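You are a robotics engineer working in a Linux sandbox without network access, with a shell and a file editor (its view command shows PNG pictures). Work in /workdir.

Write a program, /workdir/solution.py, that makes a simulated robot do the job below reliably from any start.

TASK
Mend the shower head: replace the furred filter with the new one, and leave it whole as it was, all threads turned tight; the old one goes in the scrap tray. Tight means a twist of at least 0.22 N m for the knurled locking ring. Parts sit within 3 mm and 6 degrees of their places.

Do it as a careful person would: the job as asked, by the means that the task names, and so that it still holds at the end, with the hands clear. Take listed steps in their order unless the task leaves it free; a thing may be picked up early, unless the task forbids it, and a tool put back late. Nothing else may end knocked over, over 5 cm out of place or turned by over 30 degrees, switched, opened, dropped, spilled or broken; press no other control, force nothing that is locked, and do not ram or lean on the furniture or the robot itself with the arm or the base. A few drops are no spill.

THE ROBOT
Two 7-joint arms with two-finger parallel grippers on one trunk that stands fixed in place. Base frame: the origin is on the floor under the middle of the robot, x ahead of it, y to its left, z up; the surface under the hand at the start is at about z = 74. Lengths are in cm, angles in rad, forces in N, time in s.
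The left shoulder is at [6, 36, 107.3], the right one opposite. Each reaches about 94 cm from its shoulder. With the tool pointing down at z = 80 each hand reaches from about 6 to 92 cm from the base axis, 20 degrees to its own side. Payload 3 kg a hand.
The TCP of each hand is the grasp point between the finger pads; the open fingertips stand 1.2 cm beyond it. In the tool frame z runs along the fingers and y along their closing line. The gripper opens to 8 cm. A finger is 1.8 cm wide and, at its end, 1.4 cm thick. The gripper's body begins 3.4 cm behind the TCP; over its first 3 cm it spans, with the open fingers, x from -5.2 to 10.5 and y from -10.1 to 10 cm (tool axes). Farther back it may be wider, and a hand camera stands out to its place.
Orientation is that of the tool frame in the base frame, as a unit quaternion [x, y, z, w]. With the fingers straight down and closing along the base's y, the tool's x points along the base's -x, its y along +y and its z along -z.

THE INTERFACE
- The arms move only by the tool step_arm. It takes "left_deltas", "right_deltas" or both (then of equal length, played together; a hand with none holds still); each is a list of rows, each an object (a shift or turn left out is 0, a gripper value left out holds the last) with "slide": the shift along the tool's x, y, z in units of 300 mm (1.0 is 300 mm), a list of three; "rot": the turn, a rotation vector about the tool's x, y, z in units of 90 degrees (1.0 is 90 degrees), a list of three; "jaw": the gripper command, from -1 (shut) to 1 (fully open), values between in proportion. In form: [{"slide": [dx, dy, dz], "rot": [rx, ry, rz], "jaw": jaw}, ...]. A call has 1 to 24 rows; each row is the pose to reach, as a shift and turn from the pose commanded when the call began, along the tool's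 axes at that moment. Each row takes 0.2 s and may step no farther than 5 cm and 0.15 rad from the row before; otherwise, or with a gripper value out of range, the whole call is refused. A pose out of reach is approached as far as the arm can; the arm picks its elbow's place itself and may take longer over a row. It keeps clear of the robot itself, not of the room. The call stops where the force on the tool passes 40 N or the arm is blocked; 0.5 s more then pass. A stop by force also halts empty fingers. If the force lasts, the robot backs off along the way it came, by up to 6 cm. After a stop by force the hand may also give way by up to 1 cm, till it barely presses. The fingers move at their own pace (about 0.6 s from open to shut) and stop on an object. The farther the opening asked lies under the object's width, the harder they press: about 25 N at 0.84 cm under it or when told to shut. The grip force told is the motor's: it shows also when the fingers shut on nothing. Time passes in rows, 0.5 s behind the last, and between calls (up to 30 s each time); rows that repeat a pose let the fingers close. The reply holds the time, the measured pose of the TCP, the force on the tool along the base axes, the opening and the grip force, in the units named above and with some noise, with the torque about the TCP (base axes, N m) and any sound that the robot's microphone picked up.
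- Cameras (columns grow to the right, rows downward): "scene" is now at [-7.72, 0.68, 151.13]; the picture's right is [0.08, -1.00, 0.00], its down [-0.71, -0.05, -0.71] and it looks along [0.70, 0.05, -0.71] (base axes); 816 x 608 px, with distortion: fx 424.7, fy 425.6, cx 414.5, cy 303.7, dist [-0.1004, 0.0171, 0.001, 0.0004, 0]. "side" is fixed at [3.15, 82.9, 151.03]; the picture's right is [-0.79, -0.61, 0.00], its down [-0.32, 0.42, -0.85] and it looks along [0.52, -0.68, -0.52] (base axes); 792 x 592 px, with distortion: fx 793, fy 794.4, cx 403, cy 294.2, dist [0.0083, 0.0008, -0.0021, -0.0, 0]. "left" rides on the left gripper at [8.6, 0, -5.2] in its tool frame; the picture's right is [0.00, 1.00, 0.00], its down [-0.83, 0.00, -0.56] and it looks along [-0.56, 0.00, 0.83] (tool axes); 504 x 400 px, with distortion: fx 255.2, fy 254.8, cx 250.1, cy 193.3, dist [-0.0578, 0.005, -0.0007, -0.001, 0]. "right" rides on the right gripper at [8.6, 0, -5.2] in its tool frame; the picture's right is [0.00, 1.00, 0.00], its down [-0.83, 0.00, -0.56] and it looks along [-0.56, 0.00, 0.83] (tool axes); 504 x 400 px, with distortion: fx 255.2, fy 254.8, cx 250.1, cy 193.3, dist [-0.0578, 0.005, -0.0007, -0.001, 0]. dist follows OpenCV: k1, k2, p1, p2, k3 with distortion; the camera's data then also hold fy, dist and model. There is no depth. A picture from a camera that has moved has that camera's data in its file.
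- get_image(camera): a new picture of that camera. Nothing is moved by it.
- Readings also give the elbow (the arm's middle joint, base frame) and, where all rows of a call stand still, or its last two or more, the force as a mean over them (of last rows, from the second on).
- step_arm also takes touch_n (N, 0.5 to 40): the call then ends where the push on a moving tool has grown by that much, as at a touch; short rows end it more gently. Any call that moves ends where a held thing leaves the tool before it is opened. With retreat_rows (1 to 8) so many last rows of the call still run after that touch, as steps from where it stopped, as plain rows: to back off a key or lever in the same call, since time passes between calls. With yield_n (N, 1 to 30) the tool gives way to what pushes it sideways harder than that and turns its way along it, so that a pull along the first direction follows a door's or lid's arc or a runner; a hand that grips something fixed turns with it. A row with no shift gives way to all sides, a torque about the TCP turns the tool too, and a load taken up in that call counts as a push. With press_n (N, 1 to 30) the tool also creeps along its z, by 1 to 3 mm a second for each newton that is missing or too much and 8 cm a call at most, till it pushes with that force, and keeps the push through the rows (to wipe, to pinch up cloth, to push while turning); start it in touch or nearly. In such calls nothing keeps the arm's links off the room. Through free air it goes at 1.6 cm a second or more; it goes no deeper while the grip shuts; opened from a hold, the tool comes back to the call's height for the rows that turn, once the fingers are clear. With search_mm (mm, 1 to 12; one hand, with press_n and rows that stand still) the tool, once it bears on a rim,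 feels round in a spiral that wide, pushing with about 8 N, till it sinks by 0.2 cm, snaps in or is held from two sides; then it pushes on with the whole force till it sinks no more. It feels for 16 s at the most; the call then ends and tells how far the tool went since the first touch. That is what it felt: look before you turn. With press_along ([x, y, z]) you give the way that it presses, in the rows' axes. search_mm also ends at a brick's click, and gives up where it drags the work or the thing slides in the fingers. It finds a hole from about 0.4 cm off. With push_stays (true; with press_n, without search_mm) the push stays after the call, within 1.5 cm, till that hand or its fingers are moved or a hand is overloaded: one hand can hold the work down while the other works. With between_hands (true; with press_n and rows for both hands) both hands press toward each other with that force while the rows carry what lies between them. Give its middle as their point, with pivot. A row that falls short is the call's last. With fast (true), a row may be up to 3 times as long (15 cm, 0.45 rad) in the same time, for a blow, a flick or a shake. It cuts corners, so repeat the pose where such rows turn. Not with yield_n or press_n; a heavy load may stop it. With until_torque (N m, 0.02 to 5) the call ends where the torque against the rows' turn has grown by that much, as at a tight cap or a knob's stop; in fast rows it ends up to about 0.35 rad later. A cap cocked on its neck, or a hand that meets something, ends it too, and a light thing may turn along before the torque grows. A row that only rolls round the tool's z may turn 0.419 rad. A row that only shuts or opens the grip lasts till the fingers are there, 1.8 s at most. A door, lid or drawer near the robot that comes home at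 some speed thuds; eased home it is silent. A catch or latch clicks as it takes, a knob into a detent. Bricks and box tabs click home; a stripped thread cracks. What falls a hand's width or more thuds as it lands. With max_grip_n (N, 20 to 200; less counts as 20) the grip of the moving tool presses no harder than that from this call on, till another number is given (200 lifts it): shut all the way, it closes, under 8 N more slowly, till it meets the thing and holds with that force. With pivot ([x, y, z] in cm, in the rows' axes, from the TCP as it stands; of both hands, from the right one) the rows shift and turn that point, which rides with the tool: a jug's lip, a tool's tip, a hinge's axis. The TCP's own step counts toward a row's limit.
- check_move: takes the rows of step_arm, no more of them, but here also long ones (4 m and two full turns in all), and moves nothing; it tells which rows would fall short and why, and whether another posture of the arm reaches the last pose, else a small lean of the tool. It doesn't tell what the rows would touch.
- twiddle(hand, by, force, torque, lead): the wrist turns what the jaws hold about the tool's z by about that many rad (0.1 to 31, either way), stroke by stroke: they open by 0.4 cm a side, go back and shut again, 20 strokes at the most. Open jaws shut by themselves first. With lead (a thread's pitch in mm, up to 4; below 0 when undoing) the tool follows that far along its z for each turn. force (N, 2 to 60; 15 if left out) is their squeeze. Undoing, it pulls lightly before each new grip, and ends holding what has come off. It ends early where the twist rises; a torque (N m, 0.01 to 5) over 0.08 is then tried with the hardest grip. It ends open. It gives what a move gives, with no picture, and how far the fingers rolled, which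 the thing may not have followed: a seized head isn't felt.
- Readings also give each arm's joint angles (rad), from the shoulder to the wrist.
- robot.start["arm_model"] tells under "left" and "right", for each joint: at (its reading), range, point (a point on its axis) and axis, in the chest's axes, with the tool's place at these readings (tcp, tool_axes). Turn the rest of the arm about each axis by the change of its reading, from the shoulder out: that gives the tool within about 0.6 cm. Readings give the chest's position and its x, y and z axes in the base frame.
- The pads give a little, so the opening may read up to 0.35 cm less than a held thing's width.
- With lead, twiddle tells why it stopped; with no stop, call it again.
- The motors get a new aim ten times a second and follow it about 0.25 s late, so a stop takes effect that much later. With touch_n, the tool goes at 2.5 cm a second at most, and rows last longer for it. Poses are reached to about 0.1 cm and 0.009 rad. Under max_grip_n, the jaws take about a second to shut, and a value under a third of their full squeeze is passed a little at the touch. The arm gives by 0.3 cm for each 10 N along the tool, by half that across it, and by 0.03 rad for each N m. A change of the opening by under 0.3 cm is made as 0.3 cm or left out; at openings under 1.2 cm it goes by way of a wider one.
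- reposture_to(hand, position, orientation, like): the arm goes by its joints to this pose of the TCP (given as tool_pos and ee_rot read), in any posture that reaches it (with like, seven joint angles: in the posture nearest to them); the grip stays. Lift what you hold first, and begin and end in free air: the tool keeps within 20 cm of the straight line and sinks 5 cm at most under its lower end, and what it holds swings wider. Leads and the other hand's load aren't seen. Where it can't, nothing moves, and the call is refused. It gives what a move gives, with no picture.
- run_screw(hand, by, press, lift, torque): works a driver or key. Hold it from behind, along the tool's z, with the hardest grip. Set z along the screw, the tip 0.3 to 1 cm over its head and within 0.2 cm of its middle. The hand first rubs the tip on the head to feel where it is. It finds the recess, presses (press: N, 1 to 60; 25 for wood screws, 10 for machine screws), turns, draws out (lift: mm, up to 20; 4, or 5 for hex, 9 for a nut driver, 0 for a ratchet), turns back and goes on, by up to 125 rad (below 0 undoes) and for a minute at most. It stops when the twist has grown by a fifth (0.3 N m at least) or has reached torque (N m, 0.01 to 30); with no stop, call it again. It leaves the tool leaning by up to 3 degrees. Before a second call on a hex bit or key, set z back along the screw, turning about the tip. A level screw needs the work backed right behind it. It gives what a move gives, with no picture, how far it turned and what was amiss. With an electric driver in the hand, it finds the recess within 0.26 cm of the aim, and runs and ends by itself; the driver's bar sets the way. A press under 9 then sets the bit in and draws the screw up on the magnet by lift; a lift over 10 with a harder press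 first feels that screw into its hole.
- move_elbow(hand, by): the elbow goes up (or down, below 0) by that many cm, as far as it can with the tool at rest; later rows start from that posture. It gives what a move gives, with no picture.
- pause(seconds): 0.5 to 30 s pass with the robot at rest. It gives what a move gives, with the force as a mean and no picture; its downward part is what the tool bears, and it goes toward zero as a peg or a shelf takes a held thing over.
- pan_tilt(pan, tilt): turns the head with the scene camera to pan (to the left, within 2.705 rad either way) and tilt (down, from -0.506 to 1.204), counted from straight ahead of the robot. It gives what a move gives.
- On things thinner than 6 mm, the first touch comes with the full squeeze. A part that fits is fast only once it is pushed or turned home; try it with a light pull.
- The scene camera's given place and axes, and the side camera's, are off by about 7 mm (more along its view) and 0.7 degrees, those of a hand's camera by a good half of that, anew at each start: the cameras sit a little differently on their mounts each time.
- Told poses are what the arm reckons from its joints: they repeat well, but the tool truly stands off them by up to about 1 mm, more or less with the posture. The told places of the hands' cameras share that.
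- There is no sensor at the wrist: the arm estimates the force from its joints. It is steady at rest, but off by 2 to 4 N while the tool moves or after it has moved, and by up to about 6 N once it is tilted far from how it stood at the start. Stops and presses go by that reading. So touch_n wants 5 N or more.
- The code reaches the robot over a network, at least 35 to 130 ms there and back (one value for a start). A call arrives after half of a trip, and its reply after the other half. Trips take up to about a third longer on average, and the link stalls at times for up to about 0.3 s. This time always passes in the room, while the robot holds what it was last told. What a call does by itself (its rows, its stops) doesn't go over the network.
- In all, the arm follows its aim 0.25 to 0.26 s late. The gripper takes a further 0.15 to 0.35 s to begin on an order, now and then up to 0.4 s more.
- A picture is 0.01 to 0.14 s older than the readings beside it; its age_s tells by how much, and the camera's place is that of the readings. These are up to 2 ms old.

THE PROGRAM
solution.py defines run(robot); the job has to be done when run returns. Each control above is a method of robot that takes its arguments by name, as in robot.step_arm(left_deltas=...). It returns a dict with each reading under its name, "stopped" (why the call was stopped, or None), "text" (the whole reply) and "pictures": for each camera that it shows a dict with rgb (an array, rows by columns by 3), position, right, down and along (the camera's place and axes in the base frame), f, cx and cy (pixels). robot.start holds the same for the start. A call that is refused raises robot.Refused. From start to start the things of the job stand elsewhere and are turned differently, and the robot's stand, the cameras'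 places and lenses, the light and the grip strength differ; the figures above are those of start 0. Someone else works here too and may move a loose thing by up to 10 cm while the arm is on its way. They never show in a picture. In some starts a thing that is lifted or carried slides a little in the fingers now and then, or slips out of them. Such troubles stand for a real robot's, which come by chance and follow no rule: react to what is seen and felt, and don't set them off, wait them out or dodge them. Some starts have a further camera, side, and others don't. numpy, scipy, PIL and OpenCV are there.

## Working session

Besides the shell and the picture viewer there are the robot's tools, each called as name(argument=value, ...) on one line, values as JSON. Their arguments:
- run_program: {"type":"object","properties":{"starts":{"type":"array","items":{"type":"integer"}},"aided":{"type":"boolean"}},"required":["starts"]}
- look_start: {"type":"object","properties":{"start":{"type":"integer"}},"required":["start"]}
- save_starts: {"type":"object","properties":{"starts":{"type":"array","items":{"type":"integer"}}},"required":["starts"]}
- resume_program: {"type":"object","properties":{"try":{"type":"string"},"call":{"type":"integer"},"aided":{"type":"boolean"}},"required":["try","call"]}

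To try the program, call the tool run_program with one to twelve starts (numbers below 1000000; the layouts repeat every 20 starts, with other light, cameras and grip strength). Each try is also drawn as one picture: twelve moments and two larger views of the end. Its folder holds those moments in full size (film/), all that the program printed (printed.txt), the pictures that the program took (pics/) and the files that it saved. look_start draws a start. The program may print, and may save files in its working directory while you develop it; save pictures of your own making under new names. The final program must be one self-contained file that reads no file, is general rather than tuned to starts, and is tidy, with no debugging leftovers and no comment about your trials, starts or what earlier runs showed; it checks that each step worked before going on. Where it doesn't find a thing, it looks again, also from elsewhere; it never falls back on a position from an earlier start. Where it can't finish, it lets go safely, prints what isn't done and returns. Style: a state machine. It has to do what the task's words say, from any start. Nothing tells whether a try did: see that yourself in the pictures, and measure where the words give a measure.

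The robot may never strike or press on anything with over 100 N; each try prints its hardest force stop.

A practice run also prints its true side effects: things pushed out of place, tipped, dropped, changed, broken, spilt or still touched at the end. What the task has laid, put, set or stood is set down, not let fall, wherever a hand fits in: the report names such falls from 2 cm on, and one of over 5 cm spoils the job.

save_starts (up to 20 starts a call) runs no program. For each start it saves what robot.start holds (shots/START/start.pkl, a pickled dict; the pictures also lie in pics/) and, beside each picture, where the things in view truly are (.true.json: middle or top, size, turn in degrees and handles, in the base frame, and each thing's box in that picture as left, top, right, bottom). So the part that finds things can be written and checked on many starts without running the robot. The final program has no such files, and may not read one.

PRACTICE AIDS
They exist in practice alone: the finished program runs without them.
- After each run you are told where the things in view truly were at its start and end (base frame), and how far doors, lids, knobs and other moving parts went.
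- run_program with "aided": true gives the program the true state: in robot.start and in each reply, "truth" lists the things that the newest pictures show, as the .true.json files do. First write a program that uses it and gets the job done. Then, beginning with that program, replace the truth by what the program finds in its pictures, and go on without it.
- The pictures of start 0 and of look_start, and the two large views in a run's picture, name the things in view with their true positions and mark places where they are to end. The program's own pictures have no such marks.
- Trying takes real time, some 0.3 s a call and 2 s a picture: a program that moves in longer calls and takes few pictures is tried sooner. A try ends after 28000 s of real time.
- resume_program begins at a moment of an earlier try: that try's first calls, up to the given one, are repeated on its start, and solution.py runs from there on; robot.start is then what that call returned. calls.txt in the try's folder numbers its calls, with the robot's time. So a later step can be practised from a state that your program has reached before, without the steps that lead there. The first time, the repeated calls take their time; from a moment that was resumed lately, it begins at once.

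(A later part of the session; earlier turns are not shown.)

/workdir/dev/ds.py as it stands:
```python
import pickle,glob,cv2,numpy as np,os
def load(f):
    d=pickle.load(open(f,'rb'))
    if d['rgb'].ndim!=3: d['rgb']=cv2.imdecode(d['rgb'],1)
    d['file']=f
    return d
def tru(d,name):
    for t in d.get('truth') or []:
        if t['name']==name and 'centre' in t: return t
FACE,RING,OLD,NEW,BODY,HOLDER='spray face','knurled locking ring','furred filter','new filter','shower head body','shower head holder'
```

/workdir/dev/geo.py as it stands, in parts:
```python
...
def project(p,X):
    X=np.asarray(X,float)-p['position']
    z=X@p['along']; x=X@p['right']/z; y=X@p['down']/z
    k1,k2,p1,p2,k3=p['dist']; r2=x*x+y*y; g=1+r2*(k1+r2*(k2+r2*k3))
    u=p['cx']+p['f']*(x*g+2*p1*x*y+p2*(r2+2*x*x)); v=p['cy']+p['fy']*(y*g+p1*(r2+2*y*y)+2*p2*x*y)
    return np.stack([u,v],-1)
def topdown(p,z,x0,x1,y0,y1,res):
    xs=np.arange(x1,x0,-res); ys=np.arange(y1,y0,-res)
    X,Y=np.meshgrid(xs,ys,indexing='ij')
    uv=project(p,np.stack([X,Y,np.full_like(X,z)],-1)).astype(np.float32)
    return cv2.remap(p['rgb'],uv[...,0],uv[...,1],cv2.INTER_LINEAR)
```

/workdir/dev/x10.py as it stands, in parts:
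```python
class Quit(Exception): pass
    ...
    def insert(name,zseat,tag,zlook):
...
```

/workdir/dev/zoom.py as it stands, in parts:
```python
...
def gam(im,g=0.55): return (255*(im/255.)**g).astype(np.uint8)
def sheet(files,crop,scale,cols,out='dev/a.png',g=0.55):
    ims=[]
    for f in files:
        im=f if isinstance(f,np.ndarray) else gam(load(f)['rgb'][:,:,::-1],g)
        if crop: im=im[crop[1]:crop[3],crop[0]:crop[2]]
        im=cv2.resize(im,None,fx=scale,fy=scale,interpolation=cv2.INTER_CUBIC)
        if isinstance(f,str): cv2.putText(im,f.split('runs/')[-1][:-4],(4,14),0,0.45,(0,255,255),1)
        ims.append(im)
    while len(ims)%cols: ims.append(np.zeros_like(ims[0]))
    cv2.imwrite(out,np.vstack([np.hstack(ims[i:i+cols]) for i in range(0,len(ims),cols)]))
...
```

run_program(starts=[15,16,17,18,19,20,21,22,23,24,25,27], aided=true)

```text
start 15: the program ran to its end; ended at 196 s after 164 calls; force stops 0; side effects: none; picture: runs/023_start15/film.png
truly, at the start (base frame, cm): shower head holder middle [54.6, -4.7, 75.8], turned -126.0 degrees; shower head body middle [54.6, -4.7, 79.2], turned -126.0 degrees; new filter middle [63.2, 16.2, 75.8], turned -87.0 degrees; spray face middle [54.6, -4.7, 83.7], turned -126.0 degrees; knurled locking ring middle [54.6, -4.7, 81.9], turned -126.0 degrees; scrap tray top [57.4, -32.8, 74.4], turned -57.0 degrees; scrap tray middle [57.4, -32.8, 75.2], turned -57.0 degrees; spares tray middle [63.2, 16.2, 74.6], turned -87.0 degrees; shower head leaflet middle [88.7, -20.5, 87.3], turned -85.0 degrees
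truly, at the end (base frame, cm): shower head holder middle [54.6, -4.7, 75.8], turned -126.0 degrees; shower head body middle [54.6, -4.7, 79.2], turned -123.0 degrees; new filter middle [54.6, -4.7, 83.4], turned -78.0 degrees; spray face middle [39.6, -6.1, 75.7], turned -124.0 degrees; knurled locking ring middle [40.6, 5.2, 74.8], turned -85.0 degrees; furred filter middle [57.4, -32.8, 75.8], turned -123.0 degrees; scrap tray top [57.4, -32.8, 74.4], turned -57.0 degrees; scrap tray middle [57.4, -32.8, 75.2], turned -57.0 degrees; spares tray middle [63.2, 16.2, 74.6], turned -87.0 degrees; guest towel middle [64.4, -63.5, 76.4], its own corners [[52.7, -59.5, 74.7], [54.3, -69.9, 74.7], [75.0, -69.9, 76.5], [76.9, -57.6, 78.9]], 26% lying open; laundry tub middle [64.5, -63.7, 77.2], turned -90.0 degrees
SLID spray face [ 0.04 -0.04  1.07] [-0.03  1.47  5.62] 0 facein_up t 180.5
QUIT lost {'spray face'} t 180.5 at [39.56 -7.56 81.32]
{'name': 'spray face', 'centre': [39.6, -6.1, 75.7], 'size': [4.9, 4.9, 3.4], 'yaw': -124.0, 'tilt': 0, 'foot_top_z': [74.0, 77.4]}

start 16: the program ran to its end; ended at 275 s after 226 calls; force stops 0; side effects: none; picture: runs/023_start16/film.png
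truly, at the start (base frame, cm): shower head holder middle [58.2, -6.3, 75.8], turned -19.0 degrees; shower head body middle [58.2, -6.3, 79.2], turned -19.0 degrees; new filter middle [63.0, 27.4, 75.8], turned -82.0 degrees; spray face middle [58.2, -6.3, 83.7], turned -19.0 degrees; knurled locking ring middle [58.2, -6.3, 81.9], turned -19.0 degrees; scrap tray top [57.7, -25.1, 74.4], turned -117.0 degrees; spares tray middle [63.0, 27.4, 74.6], turned -82.0 degrees; scrap tray middle [57.7, -25.1, 75.2], turned -117.0 degrees; shower head leaflet middle [88.9, -10.6, 87.3], turned -93.0 degrees
truly, at the end (base frame, cm): shower head holder middle [58.2, -6.2, 75.8], turned -24.0 degrees; shower head body middle [58.2, -6.2, 79.2], turned -21.0 degrees; new filter middle [58.1, -6.2, 83.4], turned -84.0 degrees; spray face middle [58.2, -6.3, 83.7], turned -24.0 degrees; knurled locking ring middle [58.2, -6.2, 81.9], turned 8.0 degrees; furred filter middle [57.8, -25.1, 75.8], turned -17.0 degrees; scrap tray top [57.7, -25.1, 74.4], turned -117.0 degrees; scrap tray middle [57.7, -25.1, 75.2], turned -117.0 degrees; guest towel middle [64.4, -53.5, 76.4], its own corners [[52.7, -49.5, 74.7], [54.3, -59.9, 74.7], [75.0, -59.9, 76.5], [76.9, -47.6, 78.9]], 26% lying open; laundry tub middle [64.5, -53.7, 77.2], turned -90.0 degrees; spares tray middle [63.0, 27.4, 74.6], turned -82.0 degrees
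MOVED new filter [63.  27.4 75.8] [60.6, 29.3, 75.8] -81.0 0 t 146.7 141.4
turned 19.1

start 17: the program ran to its end; ended at 264 s after 223 calls; force stops 0; side effects: none; picture: runs/023_start17/film.png
truly, at the start (base frame, cm): shower head holder middle [69.4, -3.0, 75.8], turned -142.0 degrees; shower head body middle [69.4, -3.0, 79.2], turned -142.0 degrees; new filter middle [63.6, 26.3, 75.8], turned -91.0 degrees; spray face middle [69.4, -3.0, 83.7], turned -142.0 degrees; knurled locking ring middle [69.4, -3.0, 81.9], turned -142.0 degrees; scrap tray top [68.9, -27.5, 74.4], turned -86.0 degrees; spares tray middle [63.6, 26.3, 74.6], turned -91.0 degrees; scrap tray middle [68.9, -27.5, 75.2], turned -86.0 degrees; shower head leaflet middle [89.4, -0.1, 87.3], turned -90.0 degrees; guest towel middle [64.4, -53.5, 76.4], its own corners [[52.7, -49.5, 74.7], [54.3, -59.9, 74.7], [75.0, -59.9, 76.5], [76.9, -47.6, 78.9]], 26% lying open; laundry tub middle [64.5, -53.7, 77.2], turned -90.0 degrees
truly, at the end (base frame, cm): shower head holder middle [69.4, -3.0, 75.8], turned -143.0 degrees; shower head body middle [69.4, -3.0, 79.2], turned -142.0 degrees; new filter middle [69.4, -3.0, 83.4], turned -90.0 degrees; spray face middle [69.4, -3.0, 83.7], turned -135.0 degrees; knurled locking ring middle [69.4, -3.0, 81.9], turned -100.0 degrees; furred filter middle [69.0, -27.5, 75.8], turned -137.0 degrees; scrap tray top [68.9, -27.5, 74.4], turned -86.0 degrees; guest towel middle [64.4, -53.5, 76.4], its own corners [[52.7, -49.5, 74.7], [54.3, -59.9, 74.7], [75.0, -59.9, 76.5], [76.9, -47.6, 78.9]], 26% lying open; laundry tub middle [64.5, -53.7, 77.2], turned -90.0 degrees; spares tray middle [63.6, 26.3,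 74.6], turned -91.0 degrees; scrap tray middle [68.9, -27.5, 75.2], turned -86.0 degrees
SLID knurled locking ring [0.21 0.07 0.46] [0.46 0.12 0.42] 3 tight3 t 221.7
SLID knurled locking ring [0.46 0.12 0.42] [-0.01  0.08  0.49] 0 tight5 t 235.2
turned 19.46

start 18: the program ran to its end; ended at 272 s after 223 calls; force stops 0; side effects: none; picture: runs/023_start18/film.png
truly, at the start (base frame, cm): shower head holder middle [77.8, 1.8, 75.8], turned -121.0 degrees; shower head body middle [77.8, 1.8, 79.2], turned -121.0 degrees; new filter middle [69.5, 24.3, 75.8], turned -106.0 degrees; spray face middle [77.8, 1.8, 83.7], turned -121.0 degrees; knurled locking ring middle [77.8, 1.8, 81.9], turned -121.0 degrees; scrap tray top [68.2, -17.2, 74.4], turned -88.0 degrees; spares tray middle [69.5, 24.3, 74.6], turned -106.0 degrees; scrap tray middle [68.2, -17.2, 75.2], turned -88.0 degrees
truly, at the end (base frame, cm): shower head holder middle [77.8, 1.8, 75.8], turned -121.0 degrees; shower head body middle [77.8, 1.8, 79.2], turned -124.0 degrees; new filter middle [77.8, 1.8, 83.4], turned -111.0 degrees; spray face middle [77.8, 1.8, 83.7], turned -123.0 degrees; knurled locking ring middle [77.8, 1.8, 81.9], turned -90.0 degrees; furred filter middle [68.3, -17.2, 75.8], turned -119.0 degrees; scrap tray top [68.2, -17.2, 74.4], turned -88.0 degrees; guest towel middle [74.4, -53.5, 76.4], its own corners [[62.7, -49.6, 74.7], [64.3, -59.9, 74.7], [85.0, -59.9, 76.5], [86.9, -47.6, 78.9]], 26% lying open; spares tray middle [69.5, 24.3, 74.6], turned -106.0 degrees; laundry tub middle [74.5, -53.7, 77.2], turned -90.0 degrees
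turned 19.21

start 19: the program ran to its end; ended at 272 s after 226 calls; force stops 0; side effects: none; picture: runs/023_start19/film.png
truly, at the start (base frame, cm): shower head holder middle [59.5, 0.0, 75.8], turned -137.0 degrees; shower head body middle [59.5, 0.0, 79.2], turned -137.0 degrees; new filter middle [63.7, 27.7, 75.8], turned -86.0 degrees; spray face middle [59.5, 0.0, 83.7], turned -137.0 degrees; knurled locking ring middle [59.5, 0.0, 81.9], turned -137.0 degrees; scrap tray top [57.7, -26.4, 74.4], turned -70.0 degrees; spares tray middle [63.7, 27.7, 74.6], turned -86.0 degrees; scrap tray middle [57.7, -26.4, 75.2], turned -70.0 degrees; guest towel middle [64.4, -53.5, 76.4], its own corners [[52.7, -49.5, 74.7], [54.3, -59.9, 74.7], [75.0, -59.9, 76.5], [76.9, -47.6, 78.9]], 26% lying open; laundry tub middle [64.5, -53.7, 77.2], turned -90.0 degrees; shower head leaflet middle [89.4, 4.8, 87.3], turned -86.0 degrees
truly, at the end (base frame, cm): shower head holder middle [59.5, 0.0, 75.8], turned -138.0 degrees; shower head body middle [59.5, 0.0, 79.2], turned -139.0 degrees; new filter middle [59.5, 0.0, 83.4], turned -95.0 degrees; spray face middle [59.5, 0.0, 83.7], turned -137.0 degrees; knurled locking ring middle [59.5, 0.0, 81.9], turned -110.0 degrees; furred filter middle [57.7, -26.4, 75.8], turned -134.0 degrees; scrap tray top [57.7, -26.4, 74.4], turned -70.0 degrees; scrap tray middle [57.7, -26.4, 75.2], turned -70.0 degrees; guest towel middle [64.4, -53.5, 76.4], its own corners [[52.7, -49.5, 74.7], [54.3, -59.9, 74.7], [75.0, -59.9, 76.5], [76.9, -47.6, 78.9]], 26% lying open; laundry tub middle [64.5, -53.7, 77.2], turned -90.0 degrees; spares tray middle [63.7, 27.7, 74.6], turned -86.0 degrees
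MOVED spray face [44.5 -3.1 75.7] [39.5, 0.7, 75.7] -133.0 0 t 165.1 138.2
SLID knurled locking ring [-0.03 -0.05  0.33] [-0.01  0.    0.59] 0 tight3 t 227.1
turned 19.08

start 20: the program ran to its end; ended at 291 s after 223 calls; force stops 0; side effects: none; picture: runs/023_start20/film.png
truly, at the start (base frame, cm): shower head holder middle [71.9, 5.7, 75.8], turned -125.0 degrees; shower head body middle [71.9, 5.7, 79.2], turned -125.0 degrees; new filter middle [71.1, 28.1, 75.8], turned -105.0 degrees; spray face middle [71.9, 5.7, 83.7], turned -125.0 degrees; knurled locking ring middle [71.9, 5.7, 81.9], turned -125.0 degrees; scrap tray top [80.6, -22.8, 74.4], turned -83.0 degrees; scrap tray middle [80.6, -22.8, 75.2], turned -83.0 degrees; spares tray middle [71.1, 28.1, 74.6], turned -105.0 degrees; shower head leaflet middle [92.5, 9.7, 87.3], turned -89.0 degrees
truly, at the end (base frame, cm): shower head holder middle [71.9, 5.7, 75.8], turned -125.0 degrees; shower head body middle [71.9, 5.7, 79.2], turned -124.0 degrees; new filter middle [71.9, 5.7, 83.4], turned -104.0 degrees; spray face middle [71.9, 5.7, 83.7], turned -125.0 degrees; knurled locking ring middle [71.9, 5.7, 81.9], turned -93.0 degrees; furred filter middle [80.7, -22.8, 75.8], turned -122.0 degrees; scrap tray top [80.6, -22.8, 74.4], turned -83.0 degrees; spares tray middle [71.1, 28.1, 74.6], turned -105.0 degrees; guest towel middle [74.4, -53.5, 76.4], its own corners [[62.7, -49.6, 74.7], [64.3, -59.9, 74.7], [85.0, -59.9, 76.5], [86.9, -47.6, 78.9]], 26% lying open; laundry tub middle [74.5, -53.7, 77.2], turned -90.0 degrees
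SLID knurled locking ring [ 0.01 -0.02  0.48] [0.01 0.06 0.7 ] 0 ringin_over t 213.6
turned 19.11

start 21: the program ran to its end; ended at 305 s after 227 calls; force stops 0; side effects: none; picture: runs/023_start21/film.png
truly, at the start (base frame, cm): shower head holder middle [68.8, 4.0, 75.8], turned -139.0 degrees; shower head body middle [68.8, 4.0, 79.2], turned -139.0 degrees; new filter middle [66.8, 28.7, 75.8], turned -82.0 degrees; spray face middle [68.8, 4.0, 83.7], turned -139.0 degrees; knurled locking ring middle [68.8, 4.0, 81.9], turned -139.0 degrees; scrap tray top [70.7, -28.5, 74.4], turned -89.0 degrees; spares tray middle [66.8, 28.7, 74.6], turned -82.0 degrees; scrap tray middle [70.7, -28.5, 75.2], turned -89.0 degrees; shower head leaflet middle [90.7, 11.3, 87.3], turned -98.0 degrees
truly, at the end (base frame, cm): shower head holder middle [68.8, 4.0, 75.8], turned -142.0 degrees; shower head body middle [68.8, 4.0, 79.2], turned -142.0 degrees; new filter middle [68.8, 4.0, 83.4], turned -96.0 degrees; spray face middle [68.8, 4.0, 83.7], turned -138.0 degrees; knurled locking ring middle [68.8, 4.0, 81.9], turned -115.0 degrees; furred filter middle [70.8, -28.5, 75.8], turned -137.0 degrees; scrap tray top [70.7, -28.5, 74.4], turned -89.0 degrees; guest towel middle [69.4, -53.5, 76.4], its own corners [[57.7, -49.5, 74.7], [59.3, -59.9, 74.7], [80.0, -59.9, 76.5], [81.9, -47.6, 78.9]], 26% lying open; spares tray middle [66.8, 28.7, 74.6], turned -82.0 degrees; laundry tub middle [69.5, -53.7, 77.2], turned -90.0 degrees; scrap tray middle [70.7, -28.5, 75.2], turned -89.0 degrees
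search facein [69.1  4.1 83.7]
SLID knurled locking ring [0.06 0.01 0.62] [0.03 0.1  0.42] 1 ringin_search t 235.4
search ringin [68.9  3.9 82.5]
SLID knurled locking ring [0.02 0.03 0.33] [ 0.08 -0.08  0.52] 0 tight3 t 262.0
turned 19.13

start 22: the program ran to its end; ended at 270 s after 223 calls; force stops 0; side effects: none; picture: runs/023_start22/film.png
truly, at the start (base frame, cm): shower head holder middle [71.2, 4.0, 75.8], turned -73.0 degrees; shower head body middle [71.2, 4.0, 79.2], turned -73.0 degrees; new filter middle [68.0, 31.2, 75.8], turned -88.0 degrees; spray face middle [71.2, 4.0, 83.7], turned -73.0 degrees; knurled locking ring middle [71.2, 4.0, 81.9], turned -73.0 degrees; scrap tray top [72.0, -19.4, 74.4], turned -101.0 degrees; scrap tray middle [72.0, -19.4, 75.2], turned -101.0 degrees; spares tray middle [68.0, 31.2, 74.6], turned -88.0 degrees; guest towel middle [74.4, -48.5, 76.4], its own corners [[62.7, -44.6, 74.7], [64.3, -54.9, 74.7], [85.0, -54.9, 76.5], [86.9, -42.6, 78.9]], 26% lying open; laundry tub middle [74.5, -48.7, 77.2], turned -90.0 degrees
truly, at the end (base frame, cm): shower head holder middle [71.2, 4.0, 75.8], turned -73.0 degrees; shower head body middle [71.2, 4.0, 79.2], turned -71.0 degrees; new filter middle [71.2, 4.0, 83.4], turned -95.0 degrees; spray face middle [71.2, 4.0, 83.7], turned -72.0 degrees; knurled locking ring middle [71.2, 4.0, 81.9], turned -38.0 degrees; furred filter middle [72.0, -19.4, 75.8], turned -79.0 degrees; scrap tray top [72.0, -19.4, 74.4], turned -101.0 degrees; spares tray middle [68.0, 31.2, 74.6], turned -88.0 degrees; guest towel middle [74.4, -48.5, 76.4], its own corners [[62.7, -44.6, 74.7], [64.3, -54.9, 74.7], [85.0, -54.9, 76.5], [86.9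, -42.6, 78.9]], 26% lying open; laundry tub middle [74.5, -48.7, 77.2], turned -90.0 degrees
SLID knurled locking ring [-0.08 -0.03  0.53] [-0.06 -0.05  0.33] 0 tight1 t 213.3
SLID knurled locking ring [-0.06 -0.05  0.33] [-0.07 -0.01  0.59] 1 tight3 t 227.9
turned 19.1

start 23: the program ran to its end; ended at 115 s after 89 calls; force stops 0; side effects: none; picture: runs/023_start23/film.png
truly, at the start (base frame, cm): shower head holder middle [63.7, -4.2, 75.8], turned -97.0 degrees; shower head body middle [63.7, -4.2, 79.2], turned -97.0 degrees; new filter middle [62.6, 16.6, 75.8], turned -74.0 degrees; spray face middle [63.7, -4.2, 83.7], turned -97.0 degrees; knurled locking ring middle [63.7, -4.2, 81.9], turned -97.0 degrees; scrap tray top [68.0, -33.5, 74.4], turned -73.0 degrees; spares tray middle [62.6, 16.6, 74.6], turned -74.0 degrees; scrap tray middle [68.0, -33.5, 75.2], turned -73.0 degrees; shower head leaflet middle [90.8, -0.9, 87.3], turned -83.0 degrees
truly, at the end (base frame, cm): shower head holder middle [63.7, -4.2, 75.8], turned -97.0 degrees; shower head body middle [63.7, -4.2, 79.2], turned -96.0 degrees; new filter middle [62.6, 16.6, 75.8], turned -74.0 degrees; spray face middle [43.0, -17.4, 75.7], turned -104.0 degrees; knurled locking ring middle [49.7, 5.7, 74.8], turned -55.0 degrees; furred filter middle [63.7, -4.2, 83.4], turned -96.0 degrees; scrap tray top [68.0, -33.5, 74.4], turned -73.0 degrees; scrap tray middle [68.0, -33.5, 75.2], turned -73.0 degrees; spares tray middle [62.6, 16.6, 74.6], turned -74.0 degrees
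SLID spray face [0.14 0.05 1.16] [  5.71 -10.08  15.35] 0 face_over t 102.2
QUIT lost {'spray face'} t 102.2 at [48.71 -7.26 91.01]
{'name': 'spray face', 'centre': [43.0, -17.4, 75.7], 'size': [4.9, 4.9, 3.4], 'yaw': -104.0, 'tilt': 0, 'foot_top_z': [74.0, 77.4]}

start 24: the program ran to its end; ended at 283 s after 225 calls; force stops 1, the hardest at 40 N; side effects: none; picture: runs/023_start24/film.png
truly, at the start (base frame, cm): shower head holder middle [67.8, 0.5, 75.8], turned -115.0 degrees; shower head body middle [67.8, 0.5, 79.2], turned -115.0 degrees; new filter middle [60.0, 22.2, 75.8], turned -72.0 degrees; spray face middle [67.8, 0.5, 83.7], turned -115.0 degrees; knurled locking ring middle [67.8, 0.5, 81.9], turned -115.0 degrees; scrap tray top [65.0, -31.3, 74.4], turned -71.0 degrees; spares tray middle [60.0, 22.2, 74.6], turned -72.0 degrees; scrap tray middle [65.0, -31.3, 75.2], turned -71.0 degrees
truly, at the end (base frame, cm): shower head holder middle [68.2, 0.4, 75.8], turned -121.0 degrees; shower head body middle [68.2, 0.4, 79.2], turned -123.0 degrees; new filter middle [68.2, 0.3, 83.4], turned -92.0 degrees; spray face middle [68.2, 0.3, 83.7], turned -110.0 degrees; knurled locking ring middle [68.2, 0.4, 81.9], turned -90.0 degrees; furred filter middle [65.0, -31.3, 75.8], turned -112.0 degrees; scrap tray top [65.0, -31.3, 74.4], turned -71.0 degrees; scrap tray middle [65.0, -31.3, 75.2], turned -71.0 degrees; guest towel middle [64.4, -58.5, 76.4], its own corners [[52.7, -54.5, 74.7], [54.3, -64.9, 74.7], [75.0, -64.9, 76.5], [76.9, -52.6, 78.9]], 26% lying open; laundry tub middle [64.5, -58.7, 77.2], turned -90.0 degrees; spares tray middle [60.0, 22.2, 74.6], turned -71.0 degrees
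SLID knurled locking ring [-0.    0.05  0.55] [-0.12 -0.01  0.58] 3 ring_set t 86.3
SLID knurled locking ring [-0.08 -0.01  0.95] [-0.11 -0.03  0.61] 3 ringin_touch t 204.5
search ringin [67.9  0.3 82.6]
SLID knurled locking ring [-0.13  0.06  0.62] [-0.23 -0.03  0.44] 3 tight1 t 220.4
SLID knurled locking ring [-0.11  0.07  0.47] [ 0.09 -0.01  0.47] 0 tight5 t 250.8
SLID knurled locking ring [ 0.09 -0.01  0.47] [-0.26  0.05  0.41] 1 tight7 t 273.9
turned 19.19

start 25: the program ran to its end; ended at 279 s after 223 calls; force stops 0; side effects: none; picture: runs/023_start25/film.png
truly, at the start (base frame, cm): shower head holder middle [52.7, 0.4, 75.8], turned -89.0 degrees; shower head body middle [52.7, 0.4, 79.2], turned -89.0 degrees; new filter middle [64.7, 33.0, 75.8], turned -60.0 degrees; spray face middle [52.7, 0.4, 83.7], turned -89.0 degrees; knurled locking ring middle [52.7, 0.4, 81.9], turned -89.0 degrees; scrap tray top [69.6, -22.7, 74.4], turned -76.0 degrees; scrap tray middle [69.6, -22.7, 75.2], turned -76.0 degrees; spares tray middle [64.7, 33.0, 74.6], turned -60.0 degrees; guest towel middle [69.4, -48.5, 76.4], its own corners [[57.7, -44.5, 74.7], [59.3, -54.9, 74.7], [80.1, -54.9, 76.5], [81.9, -42.5, 78.9]], 26% lying open; laundry tub middle [69.5, -48.7, 77.2], turned -90.0 degrees
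truly, at the end (base frame, cm): shower head holder middle [52.7, 0.4, 75.8], turned -89.0 degrees; shower head body middle [52.7, 0.4, 79.2], turned -90.0 degrees; new filter middle [52.7, 0.4, 83.4], turned -63.0 degrees; spray face middle [52.7, 0.4, 83.7], turned -88.0 degrees; knurled locking ring middle [52.7, 0.4, 81.9], turned -56.0 degrees; furred filter middle [69.6, -22.7, 75.8], turned -83.0 degrees; scrap tray top [69.6, -22.7, 74.4], turned -76.0 degrees; spares tray middle [64.7, 33.0, 74.6], turned -60.0 degrees; guest towel middle [69.4, -48.5, 76.4], its own corners [[57.7, -44.5, 74.7], [59.3, -54.9, 74.7], [80.1, -54.9, 76.5], [81.9, -42.5, 78.9]], 26% lying open; laundry tub middle [69.5, -48.7, 77.2], turned -90.0 degrees; scrap tray middle [69.6, -22.7, 75.2], turned -76.0 degrees
MOVED short divider [71.5 55.  51.5] [76.5, 55.0, 51.5] -90.0 0 t 150.7 145.2
MOVED short divider [76.5 55.  51.5] [71.5, 55.0, 51.5] -90.0 0 t 152.0 145.2
MOVED short divider [71.5 55.  51.5] [76.5, 55.0, 51.5] -90.0 0 t 152.0 145.2
MOVED short divider [76.5 55.  51.5] [71.5, 55.0, 51.5] -90.0 0 t 153.9 145.2
MOVED short divider [71.5 55.  51.5] [76.5, 55.0, 51.5] -90.0 0 t 153.9 145.2
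MOVED short divider [76.5 55.  51.5] [71.5, 55.0, 51.5] -90.0 0 t 156.9 145.2
turned 19.12

start 27: the program ran to its end; ended at 97 s after 67 calls; force stops 0; side effects: none; picture: runs/023_start27/film.png
truly, at the start (base frame, cm): shower head holder middle [66.2, 0.1, 75.8], turned -82.0 degrees; shower head body middle [66.2, 0.1, 79.2], turned -82.0 degrees; new filter middle [72.9, 17.5, 75.8], turned -89.0 degrees; spray face middle [66.2, 0.1, 83.7], turned -82.0 degrees; knurled locking ring middle [66.2, 0.1, 81.9], turned -82.0 degrees; scrap tray top [71.5, -32.9, 74.4], turned -116.0 degrees; scrap tray middle [71.5, -32.9, 75.2], turned -116.0 degrees; spares tray middle [72.9, 17.5, 74.6], turned -89.0 degrees; guest towel middle [74.4, -58.5, 76.4], its own corners [[62.7, -54.6, 74.7], [64.3, -64.9, 74.7], [85.0, -64.9, 76.5], [86.9, -52.6, 78.9]], 26% lying open; laundry tub middle [74.5, -58.7, 77.2], turned -90.0 degrees
truly, at the end (base frame, cm): shower head holder middle [66.2, 0.1, 75.8], turned -82.0 degrees; shower head body middle [66.2, 0.2, 79.2], turned -82.0 degrees; new filter middle [72.9, 17.5, 75.8], turned -89.0 degrees; spray face middle [66.1, 0.2, 83.7], turned -79.0 degrees; knurled locking ring middle [66.2, 0.2, 82.5], turned 4.0 degrees; scrap tray top [71.5, -32.9, 74.4], turned -116.0 degrees; spares tray middle [72.9, 17.5, 74.6], turned -89.0 degrees; shower head leaflet middle [99.6, 0.0, 87.3], turned -92.0 degrees; scrap tray middle [71.5, -32.9, 75.2], turned -116.0 degrees
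QUIT lost {'knurled locking ring'} t 84.2 at [6.623e+01 6.000e-02 8.830e+01]
{'name': 'knurled locking ring', 'centre': [66.2, 0.2, 82.5], 'size': [5.8, 5.8, 1.7], 'yaw': 4.0, 'tilt': 0, 'foot_top_z': [81.7, 83.4]}
```

```bash
cd /workdir; sed -n '/_pull/,/ring_left/p' runs/023_start24/log.txt | cut -c1-250; echo; sed -n '/ring2_grip/,/tight0/p' runs/023_start24/log.txt | cut -c1-250; echo; sed -n '/_pull/,/QUIT/p' runs/023_start27/log.txt | cut -c1-250;  echo; sed -n '/face_grip/,/QUIT/p' runs/023_start23/log.txt | cut -c1-250; echo; sed -n '/face2_grip/,/QUIT/p' runs/023_start15/log.txt | cut -c1-250
```

```text
011_pull left t 79.0 pos [67.79  0.46 83.98] yaw 0.851 F [ 1.7  0.5 -0.2] M [-0.01  0.02 -0.18] w 5.6 g 28.4
       holder [67.8, 0.5, 75.8] y-115 t0 | body [67.8, 0.5, 79.2] y-112 t0 | new [60.0, 22.2, 75.8] y-72 t0 | face [67.8, 0.5, 83.7] y-112 t0 | ring [67.8, 0.5, 83.5] y-28 t0 | spa [60.0, 22.2, 74.6] y-72 t0 | scr [65.0, -31.3, 75.2] y-71 t0
012_ring_up left t 81.0 pos [67.73  0.46 90.53] yaw 0.851 F [ 1.3 -0.5  0.1] M [-0.06  0.07 -0.17] w 5.6 g 28.6
       holder [67.8, 0.5, 75.8] y-115 t0 | body [67.8, 0.5, 79.2] y-112 t0 | new [60.0, 22.2, 75.8] y-72 t0 | face [67.8, 0.5, 83.7] y-112 t0 | ring [67.8, 0.5, 90.0] y-28 t0 | spa [60.0, 22.2, 74.6] y-72 t0 | scr [65.0, -31.3, 75.2] y-71 t0
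013_ring_over left t 83.3 pos [53.86 10.54 90.5 ] yaw 0.0 F [ 2.7 -0.2 -1. ] M [ 0.05  0.19 -0.07] w 5.6 g 28.7
       holder [67.8, 0.5, 75.8] y-115 t0 | body [67.8, 0.5, 79.2] y-112 t0 | new [60.0, 22.2, 75.8] y-72 t0 | face [67.8, 0.5, 83.7] y-112 t0 | ring [53.9, 10.5, 90.0] y-76 t0 | spa [60.0, 22.2, 74.6] y-72 t0 | scr [65.0, -31.3, 75.2] y-71 t0
014_ring_low left t 84.8 pos [53.9  10.55 76.95] yaw -0.0 F [ 1.  -0.9  0.5] M [-0.04 -0.11 -0.08] w 5.6 g 29.1
       holder [67.8, 0.5, 75.8] y-115 t0 | body [67.8, 0.5, 79.2] y-112 t0 | new [60.0, 22.2, 75.8] y-72 t0 | face [67.8, 0.5, 83.7] y-112 t0 | ring [53.9, 10.6, 76.4] y-76 t0 | spa [60.0, 22.2, 74.6] y-72 t0 | scr [65.0, -31.3, 75.2] y-71 t0
   >> 86.3 stopped in row 4 (left hand): the force on the tool changed by as much as was asked; the commanded pose now lies on the row's line, as far along as the tool got
015_ring_set left t 86.3 pos [53.88 10.51 76.48] yaw 0.002 F [ 2.1 -0.9  1.8] M [ 0.02  0.13 -0.11] w 5.56 g 27.9
       holder [67.8, 0.5, 75.8] y-115 t0 | body [67.8, 0.5, 79.2] y-112 t0 | new [60.1, 22.2, 75.8] y-72 t0 | face [67.8, 0.5, 83.7] y-112 t0 | ring [54.0, 10.5, 75.9] y-76 t3 | spa [60.1, 22.2, 74.6] y-72 t0 | scr [65.0, -31.3, 75.2] y-71 t0
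SLID
016_ring_left left t 89.9 pos [53.82 10.53 82.49] yaw 0.002 F [ 1.4  0.1 -1. ] M [-0.05  0.12 -0.13] w 7.96 g 0.0

060_ring2_grip left t 195.1 pos [54.29 10.83 76.38] yaw 0.008 F [ 2.6 -1.7  1.2] M [ 0.01  0.15 -0.23] w 5.72 g 22.6
       holder [67.8, 0.5, 75.8] y-115 t0 | body [67.8, 0.5, 79.2] y-112 t0 | new [67.9, 0.4, 83.4] y-72 t0 | face [67.7, 0.5, 83.7] y-112 t0 | ring [54.3, 10.9, 75.5] y-75 t13 | fur [65.0, -31.3, 75.8] y-112 t0 | spa [60.0, 22.2, 74.6] y-71 t0 | scr 
   >> 198.4 stops so far: 1, the hardest at 40 N
061_ringin_up left t 198.4 pos [54.31 10.79 91.93] yaw 0.008 F [ 1.6  0.3 -0.3] M [ 0.03  0.07 -0.14] w 5.72 g 21.9
       holder [67.8, 0.5, 75.8] y-115 t0 | body [67.8, 0.5, 79.2] y-112 t0 | new [67.9, 0.4, 83.4] y-72 t0 | face [67.7, 0.5, 83.7] y-112 t0 | ring [54.3, 10.8, 91.0] y-75 t13 | fur [65.0, -31.3, 75.8] y-112 t0 | spa [60.0, 22.2, 74.6] y-71 t0 | scr 
   >> 200.1 stops so far: 1, the hardest at 40 N
062_ringin_over left t 200.1 pos [67.87  0.55 91.99] yaw 0.0 F [ 1.  -1.4  0.3] M [-0.01  0.06 -0.08] w 5.72 g 21.6
       holder [67.8, 0.5, 75.8] y-115 t0 | body [67.8, 0.5, 79.2] y-112 t0 | new [67.9, 0.4, 83.4] y-72 t0 | face [67.7, 0.5, 83.7] y-112 t0 | ring [67.9, 0.6, 91.0] y-76 t13 | fur [65.0, -31.3, 75.8] y-112 t0 | spa [60.0, 22.2, 74.6] y-71 t0 | scr [
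   >> 201.2 stops so far: 1, the hardest at 40 N
063_ringin_near left t 201.2 pos [67.82  0.51 86.75] yaw 0.0 F [ 0.  -1.   2.4] M [ 0.05 -0.04 -0.15] w 5.72 g 21.4
       holder [67.8, 0.5, 75.8] y-115 t0 | body [67.8, 0.5, 79.2] y-112 t0 | new [67.9, 0.4, 83.4] y-72 t0 | face [67.8, 0.6, 83.7] y-112 t0 | ring [67.9, 0.5, 85.8] y-76 t12 | fur [65.0, -31.3, 75.8] y-112 t0 | spa [60.0, 22.2, 74.6] y-71 t0 | scr [
   >> 204.5 stops so far: 1, the hardest at 40 N | stopped in row 13 (left hand): the force on the tool changed by as much as was asked; the commanded pose now lies on the row's line, as far along as the tool got
064_ringin_touch left t 204.5 pos [67.79  0.43 83.91] yaw 0.0 F [ 2.3 -0.1  2. ] M [-0.18  0.02 -0.05] w 5.6 g 21.1
       holder [67.8, 0.5, 75.8] y-115 t0 | body [67.8, 0.5, 79.2] y-113 t0 | new [67.8, 0.5, 83.4] y-72 t0 | face [67.8, 0.4, 83.7] y-112 t0 | ring [67.9, 0.4, 83.3] y-76 t3 | fur [65.0, -31.3, 75.8] y-112 t0 | spa [60.0, 22.2, 74.6] y-71 t0 | scr [6
SLID
   >> 209.3 the left tool went since the first touch: [-0.12, -0.09, -0.73] | stops so far: 1, the hardest at 40 N | stopped in row 4 (left hand): it sank and bears again, or is held from two sides; the commanded pose is now the measured one
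065_ringin_search left t 209.3 pos [67.7   0.3  83.17] yaw 0.002 F [ 2.2 -0.6  2.7] M [ 0.    0.06 -0.07] w 5.56 g 20.0
       holder [67.8, 0.5, 75.8] y-115 t0 | body [67.8, 0.4, 79.2] y-115 t2 | new [67.9, 0.3, 83.4] y-73 t2 | face [67.9, 0.2, 83.7] y-106 t2 | ring [67.9, 0.3, 82.6] y-75 t2 | fur [65.0, -31.3, 75.8] y-112 t0 | spa [60.0, 22.2, 74.6] y-71 t0 | scr [6
   >> 213.0 stops so far: 1, the hardest at 40 N
066_tight0 left t 213.0 pos [67.76  0.43 83.12] yaw -1.702 F [1.1 5.2 3.5] M [ 0.2   0.17 -0.15] w 5.56 g 20.6

011_pull left t 83.0 pos [6.620e+01 6.000e-02 8.397e+01] yaw 0.848 F [-0.9  1.  -0.1] M [-0.04 -0.05 -0.22] w 5.62 g 25.3
       holder [66.2, 0.1, 75.8] y-82 t0 | body [66.2, 0.1, 79.2] y-82 t0 | new [72.9, 17.5, 75.8] y-89 t0 | face [66.2, 0.1, 83.7] y-81 t0 | ring [66.1, 0.0, 83.5] y7 t1 | spa [72.9, 17.5, 74.6] y-89 t0 | scr [71.5, -32.9, 75.2] y-116 t0
   >> 84.2 stopped in row 4 (left hand): the held thing left the tool; the commanded pose is now the measured one
012_ring_up left t 84.2 pos [6.623e+01 6.000e-02 8.830e+01] yaw 0.848 F [-1.4  1.9 -1.2] M [-0.04 -0.14 -0.13] w 5.03 g 0.0
       holder [66.2, 0.1, 75.8] y-82 t0 | body [66.2, 0.2, 79.2] y-82 t0 | new [72.9, 17.5, 75.8] y-89 t0 | face [66.1, 0.2, 83.7] y-79 t0 | ring [66.2, 0.2, 82.5] y4 t0 | spa [72.9, 17.5, 74.6] y-89 t0 | scr [71.5, -32.9, 75.2] y-116 t0
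QUIT lost {'knurled locking ring'} t 84.2 at [6.623e+01 6.000e-02 8.830e+01]

019_face_grip left t 98.6 pos [63.83 -4.08 84.81] yaw 0.006 F [0.  1.9 0.7] M [-0.21  0.12  0.07] w 4.37 g 21.8
       holder [63.7, -4.2, 75.8] y-97 t0 | body [63.7, -4.2, 79.2] y-96 t0 | new [62.6, 16.6, 75.8] y-74 t0 | face [63.8, -4.1, 83.7] y-96 t0 | ring [49.7, 5.7, 74.8] y-55 t0 | spa [62.6, 16.6, 74.6] y-74 t0 | scr [68.0, -33.5, 75.2] y-73 t0
020_face_up left t 100.5 pos [63.84 -4.05 90.96] yaw 0.006 F [-0.1  1.2  0.2] M [-0.1  -0.02 -0.02] w 4.37 g 22.5
       holder [63.7, -4.2, 75.8] y-97 t0 | body [63.7, -4.2, 79.2] y-96 t0 | new [62.6, 16.6, 75.8] y-74 t0 | face [63.7, -4.0, 89.8] y-96 t0 | ring [49.7, 5.7, 74.8] y-55 t0 | fur [63.7, -4.2, 83.4] y-96 t0 | spa [62.6, 16.6, 74.6] y-74 t0 | scr [68
   >> 102.2 heard: thud | stopped in row 4 (left hand): the held thing left the tool; the commanded pose is now the measured one
021_face_over left t 102.2 pos [48.71 -7.26 91.01] yaw -0.0 F [-0.3 -0.1  1. ] M [-0.05 -0.09  0.02] w 2.89 g 0.1
       holder [63.7, -4.2, 75.8] y-97 t0 | body [63.7, -4.2, 79.2] y-96 t0 | new [62.6, 16.6, 75.8] y-74 t0 | face [43.0, -17.4, 75.7] y-104 t0 | ring [49.7, 5.7, 74.8] y-55 t0 | fur [63.7, -4.2, 83.4] y-96 t0 | spa [62.6, 16.6, 74.6] y-74 t0 | scr [
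SLID
QUIT lost {'spray face'} t 102.2 at [48.71 -7.26 91.01]

050_face2_grip left t 179.0 pos [39.54 -7.56 76.77] yaw 0.008 F [-0.1 -1.3  1.7] M [0.09 0.02 0.05] w 4.37 g 22.1
       holder [54.6, -4.7, 75.8] y-126 t0 | body [54.6, -4.7, 79.2] y-123 t0 | new [54.6, -4.7, 83.4] y-78 t0 | face [39.5, -7.6, 75.7] y-123 t0 | ring [40.6, 5.2, 74.8] y-85 t0 | fur [57.4, -32.8, 75.8] y-123 t0 | scr [57.4, -32.8, 75.2] y-57 t0 | s
   >> 180.5 stopped in row 4 (left hand): the held thing left the tool; the commanded pose is now the measured one
051_facein_up left t 180.5 pos [39.56 -7.56 81.32] yaw 0.008 F [-0.9 -1.9 -0.7] M [ 0.14 -0.02 -0.03] w 0.0 g 16.2
       holder [54.6, -4.7, 75.8] y-126 t0 | body [54.6, -4.7, 79.2] y-123 t0 | new [54.6, -4.7, 83.4] y-78 t0 | face [39.6, -6.1, 75.7] y-124 t0 | ring [40.6, 5.2, 74.8] y-85 t0 | fur [57.4, -32.8, 75.8] y-123 t0 | scr [57.4, -32.8, 75.2] y-57 t0 | s
SLID
QUIT lost {'spray face'} t 180.5 at [39.56 -7.56 81.32]
```

```bash
cd /workdir; cat > dev/t1.py <<'E'
import sys; sys.path.insert(0,'dev')
from ds import *; from geo import *
ims=[]
for f in ['runs/009_start0/cal0.pkl','runs/011_start4/003_head4.5.pkl','runs/012_start9/003_head4.5.pkl','runs/011_start6/003_head4.5.pkl','runs/011_start6/002_head12.pkl','runs/012_start8/003_head4.5.pkl']:
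    d=load(f); t=tru(d,FACE); c=t['centre']
    for k in ('position','right','down','along'): d[k]=np.array(d[k])
    im=topdown(d,85.4,c[0]-3.5,c[0]+3.5,c[1]-3.5,c[1]+3.5,0.014)[:500,:500,::-1]
    im=(255*(im/im.max())**0.6).astype(np.uint8); cv2.putText(im,f"{t['yaw']}",(5,20),0,0.7,(0,255,255),2); ims.append(im)
cv2.imwrite('dev/a.png',np.vstack([np.hstack(ims[:3]),np.hstack(ims[3:])]))
print({k:v for k,v in d.items() if k not in('rgb','truth')})
E
python3 dev/t1.py
```

```text
{'position': array([ 48.27, -13.35,  95.14]), 'right': array([-7.e-04,  1.e+00,  6.e-04]), 'down': array([8.282e-01, 2.000e-04, 5.605e-01]), 'along': array([ 0.5605,  0.0009, -0.8282]), 'f': 255.2, 'cx': 250.1, 'cy': 193.3, 'fy': 254.8, 'dist': array([-0.0578,  0.005 , -0.0007, -0.001 ,  0.    ]), 'model': 'radial', 'age_s': 0.032, 'pos': array([ 56.81, -13.3 ,  89.93]), 'R': array([[-1.,  0.,  0.],
       [ 0.,  1.,  0.],
       [ 0.,  0., -1.]]), 'width': 8.0, 'cam': 'left', 'file': 'runs/012_start8/003_head4.5.pkl'}
```

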